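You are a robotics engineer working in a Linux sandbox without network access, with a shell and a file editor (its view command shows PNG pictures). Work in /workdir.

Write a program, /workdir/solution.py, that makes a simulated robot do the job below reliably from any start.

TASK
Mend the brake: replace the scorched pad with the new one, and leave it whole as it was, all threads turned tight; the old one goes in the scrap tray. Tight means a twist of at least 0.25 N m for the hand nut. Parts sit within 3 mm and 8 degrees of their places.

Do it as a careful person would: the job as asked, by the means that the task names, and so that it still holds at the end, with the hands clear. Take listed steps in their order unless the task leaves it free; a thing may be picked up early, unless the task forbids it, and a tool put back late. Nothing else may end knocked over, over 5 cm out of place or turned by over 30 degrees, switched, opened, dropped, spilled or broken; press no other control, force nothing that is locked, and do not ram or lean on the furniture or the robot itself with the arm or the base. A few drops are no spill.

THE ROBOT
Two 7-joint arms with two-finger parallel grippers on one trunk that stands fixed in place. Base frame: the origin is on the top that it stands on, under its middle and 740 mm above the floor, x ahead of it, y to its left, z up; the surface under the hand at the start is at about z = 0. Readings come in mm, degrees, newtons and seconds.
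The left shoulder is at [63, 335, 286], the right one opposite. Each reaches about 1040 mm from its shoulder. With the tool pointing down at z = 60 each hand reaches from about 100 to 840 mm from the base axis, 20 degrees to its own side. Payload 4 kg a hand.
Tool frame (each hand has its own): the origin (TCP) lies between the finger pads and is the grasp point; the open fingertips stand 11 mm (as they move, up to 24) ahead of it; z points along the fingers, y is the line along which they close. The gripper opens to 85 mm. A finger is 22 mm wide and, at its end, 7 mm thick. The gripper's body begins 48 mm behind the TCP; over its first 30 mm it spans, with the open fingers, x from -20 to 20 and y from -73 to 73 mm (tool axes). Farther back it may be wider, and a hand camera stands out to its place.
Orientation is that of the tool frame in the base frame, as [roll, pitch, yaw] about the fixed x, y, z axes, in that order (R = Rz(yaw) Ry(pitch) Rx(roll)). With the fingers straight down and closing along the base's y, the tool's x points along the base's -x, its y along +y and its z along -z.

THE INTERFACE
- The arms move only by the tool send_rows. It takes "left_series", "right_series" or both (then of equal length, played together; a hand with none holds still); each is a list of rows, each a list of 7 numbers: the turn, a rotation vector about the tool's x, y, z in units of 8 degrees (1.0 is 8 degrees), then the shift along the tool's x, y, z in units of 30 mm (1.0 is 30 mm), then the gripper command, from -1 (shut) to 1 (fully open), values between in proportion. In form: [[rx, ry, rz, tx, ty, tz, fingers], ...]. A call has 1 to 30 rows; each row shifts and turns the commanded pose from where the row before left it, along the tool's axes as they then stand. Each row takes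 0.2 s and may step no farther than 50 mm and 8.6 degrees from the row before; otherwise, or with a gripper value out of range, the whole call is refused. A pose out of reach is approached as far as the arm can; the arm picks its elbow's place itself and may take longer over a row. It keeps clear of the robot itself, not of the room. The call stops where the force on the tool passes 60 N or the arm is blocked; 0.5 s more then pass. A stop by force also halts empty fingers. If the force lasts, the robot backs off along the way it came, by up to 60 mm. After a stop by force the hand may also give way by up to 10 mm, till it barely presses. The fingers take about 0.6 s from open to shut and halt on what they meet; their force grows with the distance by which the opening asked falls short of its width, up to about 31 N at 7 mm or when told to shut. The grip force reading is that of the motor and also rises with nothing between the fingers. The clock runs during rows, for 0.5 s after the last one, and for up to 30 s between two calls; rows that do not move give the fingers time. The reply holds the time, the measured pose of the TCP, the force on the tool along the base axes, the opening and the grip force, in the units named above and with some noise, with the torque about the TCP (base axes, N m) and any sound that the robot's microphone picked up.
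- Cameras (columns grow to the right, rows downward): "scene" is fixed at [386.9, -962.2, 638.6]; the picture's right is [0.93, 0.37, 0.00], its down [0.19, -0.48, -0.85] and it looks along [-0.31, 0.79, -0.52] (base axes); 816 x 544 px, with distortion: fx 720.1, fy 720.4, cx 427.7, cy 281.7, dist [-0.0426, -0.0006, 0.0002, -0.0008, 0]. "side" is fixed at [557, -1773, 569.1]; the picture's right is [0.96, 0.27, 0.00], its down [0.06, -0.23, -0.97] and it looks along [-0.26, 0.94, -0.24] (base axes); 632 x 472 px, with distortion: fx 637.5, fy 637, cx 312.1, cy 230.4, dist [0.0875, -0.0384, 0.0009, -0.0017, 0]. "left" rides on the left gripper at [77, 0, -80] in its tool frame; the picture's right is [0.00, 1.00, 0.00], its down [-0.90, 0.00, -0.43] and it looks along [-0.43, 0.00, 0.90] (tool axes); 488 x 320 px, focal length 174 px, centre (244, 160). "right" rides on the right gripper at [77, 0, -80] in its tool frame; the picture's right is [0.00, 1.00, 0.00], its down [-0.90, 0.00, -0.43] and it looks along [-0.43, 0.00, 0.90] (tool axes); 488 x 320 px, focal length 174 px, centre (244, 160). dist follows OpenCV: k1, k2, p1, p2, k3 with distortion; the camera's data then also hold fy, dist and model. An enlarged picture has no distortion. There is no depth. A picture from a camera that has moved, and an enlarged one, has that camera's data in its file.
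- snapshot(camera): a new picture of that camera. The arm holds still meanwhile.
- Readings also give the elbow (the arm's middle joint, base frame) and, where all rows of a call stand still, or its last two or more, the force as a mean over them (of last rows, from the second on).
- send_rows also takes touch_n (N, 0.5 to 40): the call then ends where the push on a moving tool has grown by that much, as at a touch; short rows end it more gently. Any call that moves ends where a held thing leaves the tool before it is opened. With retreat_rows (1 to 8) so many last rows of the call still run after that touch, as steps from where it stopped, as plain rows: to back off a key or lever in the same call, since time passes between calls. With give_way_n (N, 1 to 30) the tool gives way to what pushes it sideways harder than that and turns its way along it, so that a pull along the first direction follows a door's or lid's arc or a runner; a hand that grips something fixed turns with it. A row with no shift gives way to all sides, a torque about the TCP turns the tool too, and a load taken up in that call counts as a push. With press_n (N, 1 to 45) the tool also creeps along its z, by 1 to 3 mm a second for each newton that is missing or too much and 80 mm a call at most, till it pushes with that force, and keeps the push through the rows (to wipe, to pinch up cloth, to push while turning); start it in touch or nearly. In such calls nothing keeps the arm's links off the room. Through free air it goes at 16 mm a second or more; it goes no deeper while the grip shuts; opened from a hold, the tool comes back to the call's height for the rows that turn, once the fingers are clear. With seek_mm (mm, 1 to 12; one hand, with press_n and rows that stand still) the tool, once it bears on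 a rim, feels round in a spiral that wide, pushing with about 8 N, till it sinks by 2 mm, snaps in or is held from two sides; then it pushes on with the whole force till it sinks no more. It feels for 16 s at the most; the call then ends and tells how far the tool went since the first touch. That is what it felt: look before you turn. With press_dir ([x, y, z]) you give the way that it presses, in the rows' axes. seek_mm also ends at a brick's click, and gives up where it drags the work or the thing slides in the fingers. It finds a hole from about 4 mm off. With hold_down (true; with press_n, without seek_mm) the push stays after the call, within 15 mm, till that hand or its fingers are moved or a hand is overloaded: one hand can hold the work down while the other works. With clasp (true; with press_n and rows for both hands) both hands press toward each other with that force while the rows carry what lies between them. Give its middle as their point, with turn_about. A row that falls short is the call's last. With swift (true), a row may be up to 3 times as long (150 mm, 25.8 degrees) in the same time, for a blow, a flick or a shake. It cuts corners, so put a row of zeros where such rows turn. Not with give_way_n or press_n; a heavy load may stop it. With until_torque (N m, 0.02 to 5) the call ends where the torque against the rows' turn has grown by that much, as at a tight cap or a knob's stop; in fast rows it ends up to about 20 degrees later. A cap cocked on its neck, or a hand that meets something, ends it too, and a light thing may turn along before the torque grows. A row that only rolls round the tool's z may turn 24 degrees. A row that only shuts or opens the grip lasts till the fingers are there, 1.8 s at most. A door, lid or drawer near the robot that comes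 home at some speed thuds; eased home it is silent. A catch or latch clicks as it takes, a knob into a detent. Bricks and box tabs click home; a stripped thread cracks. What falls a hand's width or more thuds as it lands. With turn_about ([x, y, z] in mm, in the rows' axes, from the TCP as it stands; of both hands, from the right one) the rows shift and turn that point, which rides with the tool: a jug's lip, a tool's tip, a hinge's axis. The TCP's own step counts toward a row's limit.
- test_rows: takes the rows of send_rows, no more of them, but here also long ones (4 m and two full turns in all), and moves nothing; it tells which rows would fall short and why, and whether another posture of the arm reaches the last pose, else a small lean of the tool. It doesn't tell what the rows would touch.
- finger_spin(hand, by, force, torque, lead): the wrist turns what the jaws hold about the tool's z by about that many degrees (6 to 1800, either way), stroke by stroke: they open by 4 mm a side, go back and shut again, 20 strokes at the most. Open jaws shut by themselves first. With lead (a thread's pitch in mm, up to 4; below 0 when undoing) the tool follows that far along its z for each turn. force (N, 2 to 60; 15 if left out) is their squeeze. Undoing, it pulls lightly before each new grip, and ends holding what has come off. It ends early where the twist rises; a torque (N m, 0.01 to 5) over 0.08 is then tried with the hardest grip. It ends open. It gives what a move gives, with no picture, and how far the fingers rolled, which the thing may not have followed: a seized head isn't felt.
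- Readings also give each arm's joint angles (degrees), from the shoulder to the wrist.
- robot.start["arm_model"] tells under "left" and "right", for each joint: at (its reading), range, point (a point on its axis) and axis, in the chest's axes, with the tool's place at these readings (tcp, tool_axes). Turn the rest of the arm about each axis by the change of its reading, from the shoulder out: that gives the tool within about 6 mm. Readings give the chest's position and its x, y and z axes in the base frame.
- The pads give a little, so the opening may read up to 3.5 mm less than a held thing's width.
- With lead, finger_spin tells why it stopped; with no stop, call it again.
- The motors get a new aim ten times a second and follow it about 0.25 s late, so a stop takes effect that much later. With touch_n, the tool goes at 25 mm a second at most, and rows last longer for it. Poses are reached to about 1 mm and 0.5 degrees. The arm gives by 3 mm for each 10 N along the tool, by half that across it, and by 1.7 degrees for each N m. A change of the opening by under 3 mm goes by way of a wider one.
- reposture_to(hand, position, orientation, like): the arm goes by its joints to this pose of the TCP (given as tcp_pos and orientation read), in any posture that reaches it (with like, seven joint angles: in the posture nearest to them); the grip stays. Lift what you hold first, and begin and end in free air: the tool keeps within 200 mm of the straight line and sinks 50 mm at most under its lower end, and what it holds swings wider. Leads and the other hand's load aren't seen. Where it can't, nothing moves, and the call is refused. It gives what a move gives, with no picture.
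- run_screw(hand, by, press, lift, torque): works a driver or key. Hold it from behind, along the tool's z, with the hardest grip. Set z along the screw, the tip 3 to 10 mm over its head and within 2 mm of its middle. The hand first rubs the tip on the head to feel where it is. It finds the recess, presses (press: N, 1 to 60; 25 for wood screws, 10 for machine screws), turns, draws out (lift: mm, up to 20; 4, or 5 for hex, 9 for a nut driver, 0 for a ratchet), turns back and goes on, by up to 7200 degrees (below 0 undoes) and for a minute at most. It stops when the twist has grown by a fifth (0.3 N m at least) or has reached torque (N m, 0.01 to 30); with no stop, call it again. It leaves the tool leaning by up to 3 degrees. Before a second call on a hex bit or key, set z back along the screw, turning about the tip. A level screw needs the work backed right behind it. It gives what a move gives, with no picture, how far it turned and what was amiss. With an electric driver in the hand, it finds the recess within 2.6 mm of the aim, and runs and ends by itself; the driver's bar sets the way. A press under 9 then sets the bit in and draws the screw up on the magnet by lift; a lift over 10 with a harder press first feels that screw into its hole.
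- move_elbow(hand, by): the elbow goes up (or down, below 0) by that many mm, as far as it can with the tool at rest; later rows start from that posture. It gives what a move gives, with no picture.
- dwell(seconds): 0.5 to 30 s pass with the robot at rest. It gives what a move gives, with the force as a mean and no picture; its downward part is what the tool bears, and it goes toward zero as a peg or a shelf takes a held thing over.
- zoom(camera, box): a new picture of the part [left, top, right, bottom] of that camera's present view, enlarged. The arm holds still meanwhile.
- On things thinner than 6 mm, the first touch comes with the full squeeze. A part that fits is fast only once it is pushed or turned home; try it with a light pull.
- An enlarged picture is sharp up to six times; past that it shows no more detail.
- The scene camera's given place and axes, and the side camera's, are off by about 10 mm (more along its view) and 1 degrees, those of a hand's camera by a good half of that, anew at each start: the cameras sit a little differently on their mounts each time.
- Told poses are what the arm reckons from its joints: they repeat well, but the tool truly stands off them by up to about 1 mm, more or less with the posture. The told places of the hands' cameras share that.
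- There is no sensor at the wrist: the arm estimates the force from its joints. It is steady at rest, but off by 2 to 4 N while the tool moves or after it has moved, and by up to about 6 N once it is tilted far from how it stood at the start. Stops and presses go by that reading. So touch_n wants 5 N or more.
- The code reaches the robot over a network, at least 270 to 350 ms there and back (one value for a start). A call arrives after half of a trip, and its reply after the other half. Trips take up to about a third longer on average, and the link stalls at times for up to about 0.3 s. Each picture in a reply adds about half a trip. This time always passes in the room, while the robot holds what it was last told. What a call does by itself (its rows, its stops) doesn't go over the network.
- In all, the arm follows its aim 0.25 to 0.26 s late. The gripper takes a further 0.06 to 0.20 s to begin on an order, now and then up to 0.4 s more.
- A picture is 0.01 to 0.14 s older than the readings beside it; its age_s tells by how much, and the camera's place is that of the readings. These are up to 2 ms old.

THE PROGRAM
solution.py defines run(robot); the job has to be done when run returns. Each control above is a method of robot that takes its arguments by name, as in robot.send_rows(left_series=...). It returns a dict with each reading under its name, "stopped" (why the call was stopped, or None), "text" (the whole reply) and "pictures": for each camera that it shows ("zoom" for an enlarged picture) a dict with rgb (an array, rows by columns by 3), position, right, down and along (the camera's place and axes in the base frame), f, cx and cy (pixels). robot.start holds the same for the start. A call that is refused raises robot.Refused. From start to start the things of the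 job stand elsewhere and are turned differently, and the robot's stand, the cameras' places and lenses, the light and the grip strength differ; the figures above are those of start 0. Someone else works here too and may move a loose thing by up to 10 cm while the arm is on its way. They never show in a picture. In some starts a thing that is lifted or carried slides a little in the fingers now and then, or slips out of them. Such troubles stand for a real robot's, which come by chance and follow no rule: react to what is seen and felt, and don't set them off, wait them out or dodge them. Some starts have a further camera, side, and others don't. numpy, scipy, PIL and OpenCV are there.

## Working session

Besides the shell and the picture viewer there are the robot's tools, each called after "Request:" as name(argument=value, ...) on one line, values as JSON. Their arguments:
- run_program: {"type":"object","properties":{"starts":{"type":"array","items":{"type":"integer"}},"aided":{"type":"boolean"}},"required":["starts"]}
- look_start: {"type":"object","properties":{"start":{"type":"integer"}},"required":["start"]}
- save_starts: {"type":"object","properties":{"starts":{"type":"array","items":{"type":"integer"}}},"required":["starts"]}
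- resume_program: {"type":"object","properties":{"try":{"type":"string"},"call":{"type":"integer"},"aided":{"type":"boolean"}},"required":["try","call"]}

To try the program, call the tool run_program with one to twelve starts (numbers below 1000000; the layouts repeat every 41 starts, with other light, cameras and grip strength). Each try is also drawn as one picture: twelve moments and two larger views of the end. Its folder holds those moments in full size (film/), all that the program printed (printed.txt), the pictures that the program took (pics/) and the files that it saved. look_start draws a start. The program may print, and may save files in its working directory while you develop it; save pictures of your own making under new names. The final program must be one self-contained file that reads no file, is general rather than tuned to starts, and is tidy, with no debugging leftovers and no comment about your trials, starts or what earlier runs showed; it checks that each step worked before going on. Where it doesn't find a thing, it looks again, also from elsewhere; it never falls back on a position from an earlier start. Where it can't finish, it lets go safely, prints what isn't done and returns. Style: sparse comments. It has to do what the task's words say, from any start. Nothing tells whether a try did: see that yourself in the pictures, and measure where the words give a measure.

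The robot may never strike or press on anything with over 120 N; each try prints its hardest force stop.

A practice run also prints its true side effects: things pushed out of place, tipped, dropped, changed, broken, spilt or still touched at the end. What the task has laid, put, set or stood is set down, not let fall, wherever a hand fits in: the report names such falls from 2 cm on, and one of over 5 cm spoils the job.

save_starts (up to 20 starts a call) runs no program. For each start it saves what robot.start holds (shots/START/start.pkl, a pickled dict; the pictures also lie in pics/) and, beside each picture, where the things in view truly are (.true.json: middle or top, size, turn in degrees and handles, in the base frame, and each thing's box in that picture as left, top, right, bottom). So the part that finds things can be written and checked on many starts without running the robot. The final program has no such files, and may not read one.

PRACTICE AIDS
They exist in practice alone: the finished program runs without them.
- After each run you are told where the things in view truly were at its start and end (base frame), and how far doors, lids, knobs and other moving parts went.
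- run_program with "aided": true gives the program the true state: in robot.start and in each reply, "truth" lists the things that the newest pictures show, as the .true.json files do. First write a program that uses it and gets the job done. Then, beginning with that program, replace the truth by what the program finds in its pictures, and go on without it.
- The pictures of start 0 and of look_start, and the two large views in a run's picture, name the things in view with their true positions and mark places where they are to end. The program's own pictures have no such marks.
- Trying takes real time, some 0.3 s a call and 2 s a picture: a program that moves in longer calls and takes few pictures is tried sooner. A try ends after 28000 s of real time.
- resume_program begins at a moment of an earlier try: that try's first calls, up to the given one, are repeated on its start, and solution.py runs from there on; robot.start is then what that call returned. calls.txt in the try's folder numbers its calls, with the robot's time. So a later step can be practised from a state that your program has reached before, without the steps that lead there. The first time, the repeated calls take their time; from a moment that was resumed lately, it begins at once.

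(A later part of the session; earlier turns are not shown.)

```bash
cd /workdir && wc -l src/*.py && cat src/a_model.py src/b_vision.py
```

```text
  212 src/a_model.py
  461 src/b_vision.py
  171 src/c_room.py
  368 src/d_arm.py
  224 src/e_look.py
  438 src/f_job.py
  154 src/z_dev.py
 2028 total
"""Replace the scorched pad of the coil feed brake.

Lengths are in mm, angles in degrees. A tool pose is [x, y, z, heading, lean]: the heading is
where the hand's camera stands, the lean is about the closing line and raises that camera.
"""
import re
from dataclasses import dataclass
from itertools import islice

import cv2
import numpy as np
from scipy import ndimage
from scipy.optimize import least_squares
from scipy.spatial.transform import Rotation

UP = np.array([0.0, 0.0, 1.0])
OPEN, SHUT = 85.0, 0.0


class Trouble(Exception):
    """A step did not work."""


class Blocked(Trouble):
    """An arm met something that it should not have."""


# ---------------------------------------------------------------- geometry

def wrap(angle):
    return (angle + 180.0) % 360.0 - 180.0


def norm(v):
    return np.linalg.norm(v, axis=-1)


def bearing(v):
    return np.degrees(np.arctan2(v[..., 1], v[..., 0]))


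def level(angle):
    a = np.radians(angle)
    return np.stack([np.cos(a), np.sin(a), np.zeros_like(a)], -1)


def at(xy, z=0.0):
    return np.array([xy[0], xy[1], z], float)


def turned(angle):
    return np.stack([level(angle), level(angle + 90.0), level(angle) * 0 + UP], -1)


def tipped(tilt, towards):
    return Rotation.from_euler("yz", [tilt, towards], degrees=True).as_matrix()


def rotation(vector):
    return Rotation.from_rotvec(vector, degrees=True).as_matrix()


def tool_axes(heading, lean):
    out, t = level(heading), np.radians(lean)[..., None]
    x = np.cos(t) * out + np.sin(t) * UP
    z = np.sin(t) * out - np.cos(t) * UP
    return np.stack([x, np.cross(z, x), z], -1)


def raised(pose, by):
    return pose + np.array([0, 0, by, 0, 0])


def grid(*axes):
    return np.stack(np.meshgrid(*axes, indexing="ij"), -1).reshape(-1, len(axes))


def span(half, step):
    n = int(round(half / step))
    return np.arange(-n, n + 1) * float(step)


def square(half, step, heights=(0.0,)):
    return grid(span(half, step), span(half, step), heights)


def circle(radius, z, n):
    return radius * level(np.arange(n) * 360.0 / n) + z * UP


def rectangle(half, z):
    return np.array([(sx * half[0], sy * half[1], z) for sx, sy in ((-1, -1), (1, -1), (1, 1), (-1, 1))])


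def outline(corners, n):
    """Points along the sides of a polygon, and the sides' directions."""
    a = np.array(corners, float)
    side = np.roll(a, -1, 0) - a
    points = a[:, None] + np.linspace(0.08, 0.92, n)[None, :, None] * side[:, None]
    return points.reshape(-1, 3), np.repeat(side / norm(side)[:, None], n, 0)


def in_base(points, place):
    """Points of a thing that stands on the bench at [x, y, yaw]."""
    return points @ turned(place[2]).T + at(place)


def in_thing(points, place):
    return (points - at(place)) @ turned(place[2])


# ---------------------------------------------------------------- the things

@dataclass(frozen=True)
class Part:
    name: str
    colour: str
    half: float         # half its height
    barrels: tuple      # (radius, bottom, top) about its middle, from the lowest up
    bore: float
    width: float        # between the shut fingers
    opening: float      # of the fingers round it
    depth: float        # how far the fingertips reach past its middle
    seat: float         # height of its middle in the brake
    lobes: int = 0

    @property
    def radius(self):
        return max(self.barrels)[0]

    @property
    def reversible(self):
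        return len(self.barrels) == 1

    def standoff(self, tilt):
        """Height of its middle over what it rests on."""
        t = np.radians(tilt)
        return self.half * abs(np.cos(t)) + self.radius * abs(np.sin(t))


NUT = Part("hand nut", "black", 9.0, ((14.0, -9, -5), (20.0, -5, 8.5)), 5.3, 41.5, 57.0, 6.5, 102.0, lobes=7)
COLLAR = Part("thrust collar", "brass", 5.0, ((19.6, -4.5, 4.5),), 10.7, 38.5, 54.0, 3.5, 88.0)
SPRING = Part("brake spring", "red", 10.0, ((17.2, -8, 8),), 10.8, 33.5, 50.0, 7.0, 73.0)
PLATE = Part("pressure plate", "steel", 10.5, ((60.0, -10.5, -5.5), (18.3, -5.5, 10.5)), 10.7, 36.5, 53.0, 3.5, 52.5)
OLD_PAD = Part("scorched pad", "black", 10.0, ((14.0, -9.5, 9.5),), 0.0, 28.0, 39.0, 0.0, 32.0)
NEW_PAD = Part("new pad", "orange", 10.0, ((14.0, -9.5, 9.5),), 0.0, 28.0, 39.0, 0.0, 32.0)
STACK = (PLATE, SPRING, COLLAR, NUT)

BASE_HALF, BASE_TOP = (85.0, 85.0), 10.0
DISC = (68.5, 10.0, 21.5)
SHAFT = ((10.0, 22.0, 89.0), (5.0, 89.0, 107.5))
POCKETS, PAD_TOP = circle(44.0, NEW_PAD.seat, 6), NEW_PAD.seat + NEW_PAD.half
PITCH, THREAD_START = 1.5, 111.0
TRAY_HALF, TRAY_RIM, TRAY_FLOOR = (60.0, 50.0), 30.0, 4.0
LEAFLET_HALF, LEAFLET_FOOT, LEAFLET_RIDGE, LEAFLET_TOP = 210.0, 96.5, 37.5, 265.0
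LEAFLET_FACE = np.array([(-LEAFLET_HALF, -LEAFLET_FOOT, 0), (LEAFLET_HALF, -LEAFLET_FOOT, 0),
                         (LEAFLET_HALF, LEAFLET_RIDGE, LEAFLET_TOP), (-LEAFLET_HALF, LEAFLET_RIDGE, LEAFLET_TOP)])
LEAFLET_SOLID = np.vstack([outline(LEAFLET_FACE, 9)[0], LEAFLET_FACE, rectangle((LEAFLET_HALF, LEAFLET_FOOT), 0)])
MAST_ROD = np.array([(-5.0, 0, 110), (-160, 0, 740)])
MAST_SOLIDS = (np.vstack([circle(46, z, 12) for z in (0, 90)]), grid([-117, 73], [-30, 30], [85, 125]),
               (np.linspace(*MAST_ROD, 20)[:, None] + circle(21, 0, 8)).reshape(-1, 3))


@dataclass
class Lie:
    """Where a part's middle is, and how far and which way its top is tipped."""
    middle: np.ndarray
    tilt: float = 0.0
    towards: float = 0.0

    @property
    def axes(self):
        return tipped(self.tilt, self.towards)


# ---------------------------------------------------------------- the hand

UPPER_ARM, FOREARM, WRIST = 421.0, 314.5, 309.6
HAND_CAMERA = np.array([77.0, 0.0, -80.0])
HAND_CAMERA_AXES = np.array([[0, 1, 0], [-0.9027, 0, -0.4304], [-0.4304, 0, 0.9027]]).T


def tip_ahead(opening):
    """How far the fingertips stand ahead of the TCP."""
    return np.sqrt(57.1 ** 2 - (opening / 2 - 5.3) ** 2) - 32.3


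def finger_solids(opening):
    """Corners of the convex pieces of the gripper that its own camera sees, in the tool frame."""
    tip, y = tip_ahead(opening), opening / 2
    pieces = [grid([-38, 38], [-42, 42], [-70, -52]), grid([-20, 20], [-42, 42], [-70, -46])]
    for s in (-1, 1):
        pieces += [np.vstack([grid([-11.5, 11.5], [s * y, s * (y + 7.5)], [tip - 42, tip - 5]),
                              grid([-8, 8], [s * y, s * (y + 7.5)], [tip - 1.5])]),
                   grid([-9, 9], [s * (y + 6), s * (y + 14)], [tip - 42, tip - 11]),
                   np.vstack([grid([-15, 15], [s * y, s * (y + 20)], [tip - 37]),
                              grid([-21, 21], [s * 5, s * 78], [-60])])]
    return pieces


def hand_balls(opening):
    """[x, y, z, radius] of balls that fill the wrist, the cameras and the gripper, in the tool frame."""
    tip, y = tip_ahead(opening), opening / 2
    balls = [(0, 0, z, 39) for z in range(-105, -270, -32)]
    balls += [(0, 0, -WRIST, 55), (0, 0, -66, 20), (82, 0, -92, 19), (85, 0, -112, 19), (55, 0, -100, 14),
              (-44, 0, -92, 13), (-44, 0, -114, 13), (58, 0, -152, 22)]
    for s in (-1, 1):
        balls += [(58, s * 28, -152, 22), (0, s * 25, -64, 21), (0, s * (40 + 0.14 * opening), -62, 21),
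                  (0, s * (y + 12), tip - 48, 17), (0, s * (y + 7), tip - 29, 11)]
        for side in (-1, 1):
            balls += [(4 * side, s * (y + 7), tip - 16, 7.5), (6 * side, s * (y + 3.5), tip - 5, 5)]
    return np.array(balls, float)


# ---------------------------------------------------------------- pictures

HUES = {"red": (3, 11), "orange": (29, 9), "brass": (44, 9), "blue": (208, 20)}


class View:
    """One picture and the place of its camera."""

    def __init__(self, picture):
        self.rgb = np.asarray(picture["rgb"], np.float32) / 255
        self.eye = np.array(picture["position"], float)
        self.axes = np.array([picture[k] for k in ("right", "down", "along")], float).T
        self.f = np.array([picture["f"], picture.get("fy", picture["f"])], float)
        self.centre = np.array([picture["cx"], picture["cy"]], float) - 0.5
        self.dist = picture.get("dist")
        self.fixed = True
        self.tone = cv2.GaussianBlur(np.log(self.rgb + 0.06), (0, 0), 0.9)
        self.free = np.ones(self.rgb.shape[:2], np.float32)
        self.grey = self.own_grey()
        self.maps = {}

    def own_grey(self):
        top = self.rgb.max(2)
        dull = (top - self.rgb.min(2) < 0.3 * top) & (top > 0.15) & (self.free > 0)
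        return np.median(self.rgb[dull], 0) if dull.sum() > 500 else np.full(3, 0.4)

    def project(self, points):
        d = (points - self.eye) @ self.axes
        xy = d[..., :2] / np.maximum(d[..., 2:], 1.0)
        if self.dist is not None:
            r2 = np.minimum((xy ** 2).sum(-1, keepdims=True), 1.5)
            xy = xy * (1 + self.dist[0] * r2 + self.dist[1] * r2 ** 2)
        return np.clip(xy * self.f + self.centre, -9e3, 9e3)

    def scale(self, point):
        return self.f[0] / max((point - self.eye) @ self.axes[:, 2], 30.0)

    def hide(self, solid):
        solid = solid[(solid - self.eye) @ self.axes[:, 2] > 10]
        if len(solid) > 2:
            cv2.fillConvexPoly(self.free, cv2.convexHull(np.round(self.project(solid)).astype(np.int32)), 0)

    @staticmethod
    def read(image, uv):
        flat = uv.reshape(-1, 2).astype(np.float32)
        padded = np.resize(flat, (len(flat) // 1024 + 1, 1024, 2))
        got = cv2.remap(image, padded, None, cv2.INTER_LINEAR)
        return got.reshape(-1, *image.shape[2:])[:len(flat)].reshape(*uv.shape[:-1], *image.shape[2:])

    def tint(self, colour):
        """How much each pixel is of this colour, from 0 to 1."""
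        if colour not in self.maps:
            rgb = cv2.GaussianBlur(self.rgb, (0, 0), 0.7) * (self.grey.mean() / self.grey) ** 0.5
            hue, sat, val = cv2.split(cv2.cvtColor(rgb.astype(np.float32), cv2.COLOR_RGB2HSV))
            val = val / self.grey.mean()
            if colour == "black":
                factors = [(0.85 - val) / 0.5, (0.65 - sat) / 0.15]
            elif colour == "steel":
                factors = [(val - 0.35) / 0.2, (0.4 - sat) / 0.1]
            else:
                middle, half = HUES[colour]
                factors = [(half + 4 - abs(wrap(hue - middle))) / 6, (sat - 0.3) / 0.15, (val - 0.1) / 0.1]
            self.maps[colour] = np.clip(factors, 0, 1).prod(0).astype(np.float32)
        return self.maps[colour] * self.free

    def share(self, colour, points):
        """The share of this colour among the points in sight."""
        uv = self.project(points)
        return self.read(self.tint(colour), uv).mean(-1) / np.maximum(self.read(self.free, uv).mean(-1), 0.4)

    def edge(self, uv, along, blur):
        """How clearly an edge runs this way through each pixel, from 0 to 1."""
        key = round(float(blur), 1)
        if key not in self.maps:
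            tone = cv2.GaussianBlur(self.tone, (0, 0), key)
            gx, gy = (cv2.Sobel(tone, -1, *d, scale=np.hypot(key, 1.2) / 8) for d in ((1, 0), (0, 1)))
            self.maps[key] = np.dstack([(gx * gx).sum(2), (gx * gy).sum(2), (gy * gy).sum(2)])
        tx, ty = np.moveaxis(along, -1, 0) / (norm(along) + 1e-6)
        xx, xy, yy = np.moveaxis(self.read(self.maps[key], uv), -1, 0)
        across = xx * ty ** 2 - 2 * xy * tx * ty + yy * tx ** 2
        match = np.maximum(2 * across - xx - yy, 0) / (xx + yy + 1e-6)
        strength = np.sqrt(xx + yy)
        return match ** 2 * strength / (strength + 0.08)

    def mean_in_sight(self, values, uv, weights):
        seen = self.read(self.free, uv) * weights
        return (values * seen).sum(-1) / np.maximum(seen.sum(-1), 0.6 * weights.sum(-1) + 1e-6)

    def contour(self, points, tangents, blur):
        """How well edges run through the points, from 0 to 1."""
        uv = self.project(points)
        along = self.project(points + tangents) - uv
        return self.mean_in_sight(self.edge(uv, along, blur), uv, norm(along))

    def silhouette(self, points):
        """How much of the points' outline has an edge within 2 mm of it, from 0 to 1."""
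        hull = cv2.convexHull(self.project(points).astype(np.float32))[:, 0]
        hull = np.vstack([hull, hull[0]])
        way = np.r_[0, np.cumsum(norm(np.diff(hull, axis=0)))]
        uv = np.stack([np.interp(np.arange(60) * way[-1] / 60, way, c) for c in hull.T], 1)
        along = np.roll(uv, -1, 0) - np.roll(uv, 1, 0)
        normal = along[:, ::-1] * [1, -1] / (norm(along)[:, None] + 1e-6)
        comb = uv + span(2, 0.4)[:, None, None] * self.scale(points.mean(0)) * normal
        return self.mean_in_sight(np.clip(self.edge(comb, along, 0.8).max(0) / 0.25 - 0.8, 0, 1), uv, np.ones(60))


class Body:
    """The edges of a thing made of upright barrels (radius, bottom, top, x, y, lobes), bores and lines."""

    def __init__(self, barrels=(), bores=(), lines=()):
        self.barrels = [(*barrel, 0, 0, 0)[:6] for barrel in barrels]
        points, tangents = [p for p, _ in lines], [t for _, t in lines]
        rims = [(r, z, x, y, lobes) for r, z0, z1, x, y, lobes in self.barrels for z in (z0, z1)]
        for r, z, x, y, lobes in rims + [(r, z, 0, 0, 0) for r, z in bores]:
            n = int(20 + r * 1.6)
            wave = bool(lobes) * np.cos(lobes * np.arange(n) * 2 * np.pi / n)
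            ring = circle(1.0, 0.0, n) * (r + wave)[:, None] + [x, y, z]
            along = np.roll(ring, -1, 0) - np.roll(ring, 1, 0)
            points.append(ring)
            tangents.append(along / norm(along)[:, None])
        self.points, self.tangents = np.vstack(points), np.vstack(tangents)

    def in_sight(self, points, eye):
        ray = eye - points
        rise = np.where(abs(ray[:, 2]) < 1e-3, 1e-3, ray[:, 2])
        seen = np.ones(len(points), bool)
        for r, z0, z1, x, y, lobes in self.barrels:
            t0, t1 = np.sort([(z - points[:, 2]) / rise for z in (z0 + 0.3, z1 - 0.3)], 0).clip(0, 1)
            off = points[:, :2] - [x, y]
            t = np.clip(-(off * ray[:, :2]).sum(1) / ((ray[:, :2] ** 2).sum(1) + 1e-6), t0, t1)
            seen &= (t1 <= t0) | (norm(off + t[:, None] * ray[:, :2]) > r - (1.3 if lobes else 0.2))
        return seen

    def edges(self, view, axes, origin):
        """The edges that the view can see, in the body's own frame."""
        eye = (view.eye - origin) @ axes
        points, tangents = [self.points], [self.tangents]
        for r, z0, z1, x, y, lobes in self.barrels:
            away = np.hypot(eye[0] - x, eye[1] - y)
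            if z1 - z0 > 8 and away > 1.5 * r and not lobes:
                for sign in (-1, 1):
                    foot = r * level(bearing(eye[:2] - [x, y]) + sign * np.degrees(np.arccos(r / away)))
                    heights = np.arange(z0 + 2, z1 - 1, 2.0)
                    points.append(foot + [x, y, 0] + heights[:, None] * UP)
< truncated lines 368-390 >
...part.barrels],
                   [(NUT.bore, NUT.seat + NUT.half)], [outline(rectangle(BASE_HALF, BASE_TOP - 0.5), 22)])
OPEN_BRAKE = Body([DISC, *SHAFT] + [(NEW_PAD.radius, z - 2, PAD_TOP - 0.5, x, y) for x, y, z in POCKETS])
TRAY = Body(lines=[outline(rectangle(TRAY_HALF, TRAY_RIM), 16)])
LEAFLET = Body(lines=[outline(LEAFLET_FACE, 40)])


# ---------------------------------------------------------------- matching edges

def search(views, body, turns, origins, step):
    """How well the body's edges show, for each turn and each origin."""
    scores, centre = np.zeros((len(turns), len(origins))), origins.mean(0)
    for view in views:
        blur = np.clip(0.5 * step * view.scale(centre), 0.8, 6)
        for score, axes in zip(scores, turns):
            points, tangents = body.edges(view, axes, centre)
            some = slice(None, None, len(points) // 140 + 1)
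            score += view.contour(points[some] @ axes.T + origins[:, None], tangents[some] @ axes.T, blur)
    return scores / len(views)


def best_pose(views, body, turns, origins, step):
    turn, origin = divmod(search(views, body, turns, origins, step).argmax(), len(origins))
    return turns[turn], origins[origin]


def trace(view, body, axes, origin, reach):
    """Pairs the body's edge points with the picture's edges up to `reach` pixels off."""
    points, tangents = body.edges(view, axes, origin)
    uv = view.project(points @ axes.T + origin)
    t = view.project((points + tangents) @ axes.T + origin) - uv
    normal = t[:, ::-1] * [1, -1] / (norm(t)[:, None] + 1e-9)
    steps = span(reach + 1.5, 0.5)
    comb = uv[:, None] + steps[None, :, None] * normal[:, None]
    keep = view.read(view.free, comb).min(1) > 0.9
    points, uv, normal, comb = points[keep], uv[keep], normal[keep], comb[keep]
    profile = view.read(view.tone, comb)
    slope, steps = norm(profile[:, 4:] - profile[:, :-4]), steps[3:-3]
    a, b, c = slope[:, :-2], slope[:, 1:-1], slope[:, 2:]
    peak = np.where((b >= a) & (b > c), b / (b + 0.15), 0) * np.exp(-(steps / reach) ** 2)
    rows, best = np.arange(len(uv)), peak.argmax(1)
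    a, b, c = a[rows, best], b[rows, best], c[rows, best]
    off = steps[best] + np.clip(0.25 * (a - c) / np.minimum(a - 2 * b + c, -1e-6), -0.5, 0.5)
    weight = np.where((peak[rows, best] > 0) & (b > 0.03), b / (b + 0.1), 0)
    return points, uv + off[:, None] * normal, normal, weight


FLAT, TUMBLING = np.array([10, 10, 0, 0, 0, 10]), np.array([10, 10, 10, 20, 20, 20])


def fit(views, body, axes, origin, freedom, reaches=(7, 4, 2.5, 2.5)):
    """Draws a pose onto the edges, within a freedom of shift and turn; gives it and the share of edges met."""
    def pose(x):
        return rotation(x[3:] * freedom[3:]) @ axes, origin + x[:3] * freedom[:3]

    def misfits(x):
        turn, place = pose(x)
        return np.concatenate([((view.project(points @ turn.T + place) - target) * normal).sum(1) * weight
                               for view, (points, target, normal, weight) in zip(views, traced)] + [0.5 * x])

    x = np.zeros(6)
    for reach in reaches:
        traced = [trace(view, body, *pose(x), reach) for view in views]
        x = least_squares(misfits, x, loss="cauchy", f_scale=reach / 5, max_nfev=20).x
    weights = np.concatenate([pairs[3] for pairs in traced])
    met = abs(misfits(x)[:-6]) < 1.3 * weights
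    return (*pose(x), met.sum() / max(len(met), 30 * len(views)))


def align(view, body, near, half, step, yaws):
    """The [x, y, yaw] of a body that stands on the bench, and the share of edges met."""
    pose = best_pose([view], body, turned(yaws), square(half, step) + at(near), step)
    axes, origin, met = fit([view], body, *pose, FLAT)
    return at(origin, bearing(axes[:, 0])), met


class HandCamera:
    """A hand's camera, with its true place in the tool frame."""

    def __init__(self, picture, tcp):
        self.axes, self.eye, self.greys = HAND_CAMERA_AXES, HAND_CAMERA, []
        self.f, self.size = picture["f"], np.array(np.shape(picture["rgb"])[1::-1])
        self.shift = tcp - self.told_tool(View(picture))[1]

    @staticmethod
    def told_tool(view):
        axes = view.axes @ HAND_CAMERA_AXES.T
        return axes, view.eye - axes @ HAND_CAMERA

    def view(self, picture, opening):
        view = View(picture)
        axes, tcp = self.told_tool(view)
        view.axes, view.eye, view.fixed = axes @ self.axes, tcp + self.shift + axes @ self.eye, False
        for solid in finger_solids(opening):
            view.hide(solid @ axes.T + tcp + self.shift)
        if picture["f"] < 1.01 * self.f or not self.greys:
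            self.greys.append(view.own_grey())
        view.grey = np.median(self.greys, 0)
        return view

    def box(self, point, radius):
        """The part of the picture that shows what lies within `radius` of a point in the tool frame."""
        d = (point - self.eye) @ self.axes
        scale = self.f / max(d[2], 30.0)
        half = self.size / 2 * np.clip(2 * radius * scale / self.size[1], 1 / 6, 1)
        middle = np.clip(self.size / 2 + d[:2] * scale, half, self.size - half)
        return [int(v) for v in np.r_[middle - half, middle + half]]

    def calibrate(self, picture, opening):
        """Finds the camera's place from where it sees the fingers."""
        view, body = View(picture), finger_edges(opening)
        axes, tcp = self.told_tool(view)
        for half, step in ((18, 1.5), (3, 0.6)):
            shifts = square(half, step, span(1.2 * half, 2 * step)) @ view.axes.T
            tcp = best_pose([view], body, [axes], tcp + shifts, step)[1]
        axes, tcp, met = fit([view], body, axes, tcp, np.array([9, 9, 9, 0.3, 0.3, 0.3]), (7, 5, 3, 2.5))
        if met > 0.6:
            self.axes, self.eye = axes.T @ view.axes, axes.T @ (view.eye - tcp)


# ---------------------------------------------------------------- finding things

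def patch(radius, z):
    return np.vstack([circle(radius, z, 8), circle(radius / 2, z, 4)])


def core(part):
    """Points inside a part's widest barrel."""
    radius, bottom, top = max(part.barrels)
    return circle((radius + part.bore) / 2, (bottom + top) / 2, 10)


def brake_look(view, spots):
    def share(colour, points):
        return view.share(colour, spots[:, None] + points)
    blue = share("blue", circle(66, 19, 24)) - share("blue", np.vstack([circle(100, 5, 12), circle(25, 47, 6)]))
    stack = sum(share(part.colour, circle(part.radius * 0.8, part.seat, 6)) for part in STACK[1:])
    return np.maximum(blue, 0) * (1 + stack) / 2


def tray_look(view, spots):
    inside, around = (view.share("red", spots[:, None] + points) for points in (patch(42, 20), circle(92, 20, 12)))
    return np.maximum(inside - around, 0) ** 2


def part_look(part):
    def look(view, spots):
        middles = spots[:, None] + part.half * UP
        if part is PLATE:
            rim = circle(part.radius, part.barrels[0][2], 24)
            return view.contour(middles + rim, np.cross(UP, rim) / part.radius, 1.5) ** 2
        sectors = view.share(part.colour, middles[:, None] + circle(part.radius + 18, 0, 12).reshape(6, 2, 3))
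        return np.maximum(view.share(part.colour, middles + core(part)) - np.sort(sectors)[:, -2], 0)
    return look


def vote(views, look, likely=None, count=1):
    """Bench places where the views, each within its own error, agree on a thing; the best first."""
    xs, ys = np.arange(-300.0, 760, 6), span(800, 6)
    spots = grid(xs, ys, [0.0])
    total = np.zeros((len(xs), len(ys)))
    for view in views:
        score = look(view, spots).reshape(total.shape)
        slack, trust, peak = (13, 0.6, 0.05) if view.fixed else (5, 1.0, 0.3)
        total += trust * (ndimage.maximum_filter(score, slack) + peak * score)
    total = ndimage.gaussian_filter(total, 0.8).ravel() * (likely(spots) if likely else 1)
    found = []
    while len(found) < count and total.max() > 0.12:
        found.append(spots[total.argmax()])
        total[norm(spots - found[-1]) < 70] = 0
    return found


def find_leaflet(views, brake):
    """The leaflet's [x, y, yaw], by its white face and its rim, and the share of the rim that shows there."""
    rim, along = outline(LEAFLET_FACE, 9)
    normal = np.cross(LEAFLET_FACE[1] - LEAFLET_FACE[0], LEAFLET_FACE[3] - LEAFLET_FACE[0])
    inward = np.cross(normal / norm(normal), along)
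    close = [view for view in views if not view.fixed]
    pales = [np.log(cv2.GaussianBlur(cv2.dilate(view.rgb.min(2), np.ones((3, 3))), (0, 0), 1) + 0.06) for view in views]

    def placed(points, places):
        return points @ turned(places[:, 2]).transpose(0, 2, 1) + (places * [1, 1, 0])[:, None]

    def paleness(places, margin):
        total, borders = 0, [placed(rim + s * margin * inward, places) for s in (1, -1)]
        for view, pale in zip(views, pales):
            inner, outer = map(view.project, borders)
            face = view.read(pale, inner)
            step = np.clip(face - view.read(pale, outer), -0.15, 0.4)
            step *= np.where(step > 0, np.clip((face - np.percentile(pale, 97) + 0.5) / 0.3, 0, 1), 1)
            total += (step * view.read(view.free, inner) * view.read(view.free, outer)).mean(1)
        return total

    def edginess(places, blur):
        total, points, ahead = 0, placed(rim, places), placed(rim + along, places)
        for view in close:
            uv = view.project(points)
            total += (view.edge(uv, view.project(ahead) - uv, blur) * view.read(view.free, uv)).mean(1)
        return total

    def best(places, score, count):
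        scores = np.concatenate([score(some) for some in np.array_split(places, len(places) // 4000 + 1)])
        return places[np.argsort(-scores)[:count]]

    def around(places, *extent):
        return np.unique((places[:, None] + square(*extent)).reshape(-1, 3), axis=0)

    places = square(480, 24, np.arange(0.0, 360, 6))
    places = places[(places * level(places[:, 2] + 90)).sum(1) > 130] + at(brake).round()
    places = best(places, lambda some: paleness(some, 24), 400)
    places = best(around(places, 16, 8, span(4, 2)), lambda some: paleness(some, 14) + edginess(some, 2.0), 30)
    place, = best(around(places, 6, 2, span(1, 0.5)), lambda some: paleness(some, 9) + 2 * edginess(some, 0.8), 1)
    axes, origin, met = fit(close, LEAFLET, turned(place[2]), at(place), np.array([5, 5, 0, 0, 0, 2]), (3, 2))
    return at(origin, bearing(axes[:, 0])), met


def bench_reach(views, brake, side, known):
    """How far the bench is seen to go on from the brake, to one side, beyond the points known to be on it."""
    out, across = level(brake[2] + side), level(brake[2] + side + 90)
    known = known - at(brake)
    offsets = np.arange((known @ out).max(), (known @ out).max() + 450, 6)
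    along = np.linspace(max((known @ across).min(), -350), min((known @ across).max(), 350), 50)
    lines = at(brake) + offsets[:, None, None] * out + along[:, None] * across
    in_sight, edge = np.zeros((2, len(offsets)), bool)
    for view in views:
        inner, outer = (view.project(lines + s * out) for s in (-10, 10))
        seen = view.read(view.free, inner) * view.read(view.free, outer) > 0.99
        steps = view.read(view.tone, inner) - view.read(view.tone, outer)
        for i in np.flatnonzero(seen.sum(1) >= 20):
            in_sight[i] = True
            edge[i] |= norm(np.median(steps[i, seen[i]], 0)) > 0.2
    return offsets[np.argmax(np.r_[(edge | ~in_sight)[:-1], True])]


def measure_tray(view, near):
    """The tray's [x, y, yaw], and how well it shows there."""
    place, met = align(view, TRAY, near, 24, 4, np.arange(0.0, 180, 5))
    return place, met * view.share("red", in_base(TRAY.points * [0.88, 0.88, 1], place)) ** 3


def colour_shares(views, part, colour, axes, middles):
    return [view.share(colour, middles[..., None, :] + core(part) @ axes.T) for view in views]


def best_fits(views, part, turns, middles, step, freedom, count):
    """The best of these poses of a part, made exact."""
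    body = body_of(part)
    tinted = [0.2 + np.mean(colour_shares(views, part, part.colour, axes, middles), 0) for axes in turns]
    scores = search(views, body, turns, middles, step) * tinted
    spins = turned(np.arange(max(part.lobes, 1)) * 360.0 / max(part.lobes, 1) ** 2)
    for turn in np.argsort(-scores.max(1))[:count]:
        axes, middle, _ = fit(views, body, turns[turn], middles[scores[turn].argmax()], freedom, (7, 4))
        axes, middle = best_pose(views, body, axes @ spins, middle + square(1, 1), 1)
        yield fit(views, body, axes, middle, freedom, (4, 2.5, 2.5))[:2]


def evidence(view, part, axes, middle):
    """How well a view, within its own error, shows a part's edges and its outline."""
    body, middles = body_of(part), middle + square(1.5, 0.5) @ view.axes.T
    scores = search([view], body, [axes], middles, 0)[0]
    return scores.max(), view.silhouette(body.points @ axes.T + middles[scores.argmax()])


def measure_shifted(view, part, lie, half):
    """The lie of a part that has at most been shifted by `half`; None if it is not there."""
    (axes, middle), = best_fits([view], part, [lie.axes], square(half, 2) + lie.middle, 2, FLAT, 1)
    colours = [part.colour] + ["steel"] * (part.colour == "black")      # black glares from straight above
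    tinted = max(colour_shares([view], part, colour, axes, middle)[0] for colour in colours)
    if evidence(view, part, axes, middle)[0] * min(tinted / 0.3, 1) > 0.42:
        return Lie(middle, lie.tilt, lie.towards)
    return None


def measure_tumbled(views, part, middles):
    """The lies, of any tilt and near these middles, in which all views show a part; the likeliest first."""
    steepest = 20 if part is PLATE else 90 if part.reversible else 180
    turns = [tipped(tilt, towards) for tilt in np.linspace(0, steepest, max(steepest // 22, 2) + 1)
             for towards in np.linspace(0, 360, int(1 + 16 * np.sin(np.radians(tilt)) ** 0.7), endpoint=False)]
    if part is not PLATE:
        ball = np.vstack([core(part), core(part)[:, ::-1]]) * 0.8
        filled = np.prod([0.1 + view.share(part.colour, middles[:, None] + ball) for view in views], 0)
        middles = middles[np.argsort(-filled)[:900]]
    found = []
    for axes, middle in best_fits(views, part, turns, middles, 4.0, TUMBLING, 10):
        edges, outlines = np.transpose([evidence(view, part, axes, middle) for view in views])
        tinted = max(colour_shares(views, part, part.colour, axes, middle))
        if edges.min() > 0.33 and outlines.min() > 0.8 and tinted > 0.3:
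            axis = axes[:, 2] * (-1 if part.reversible and axes[2, 2] < 0 else 1)
            tilt = np.degrees(np.arccos(np.clip(axis[2], -1, 1)))
            lie = Lie(middle, tilt, bearing(axis)) if tilt > (4 if part is PLATE else 14) else Lie(middle)
            found.append((edges.mean() + outlines.mean() - 0.1 * abs(np.sin(np.radians(2 * tilt))), lie))
    return [lie for _, lie in sorted(found, key=lambda entry: -entry[0])]
```

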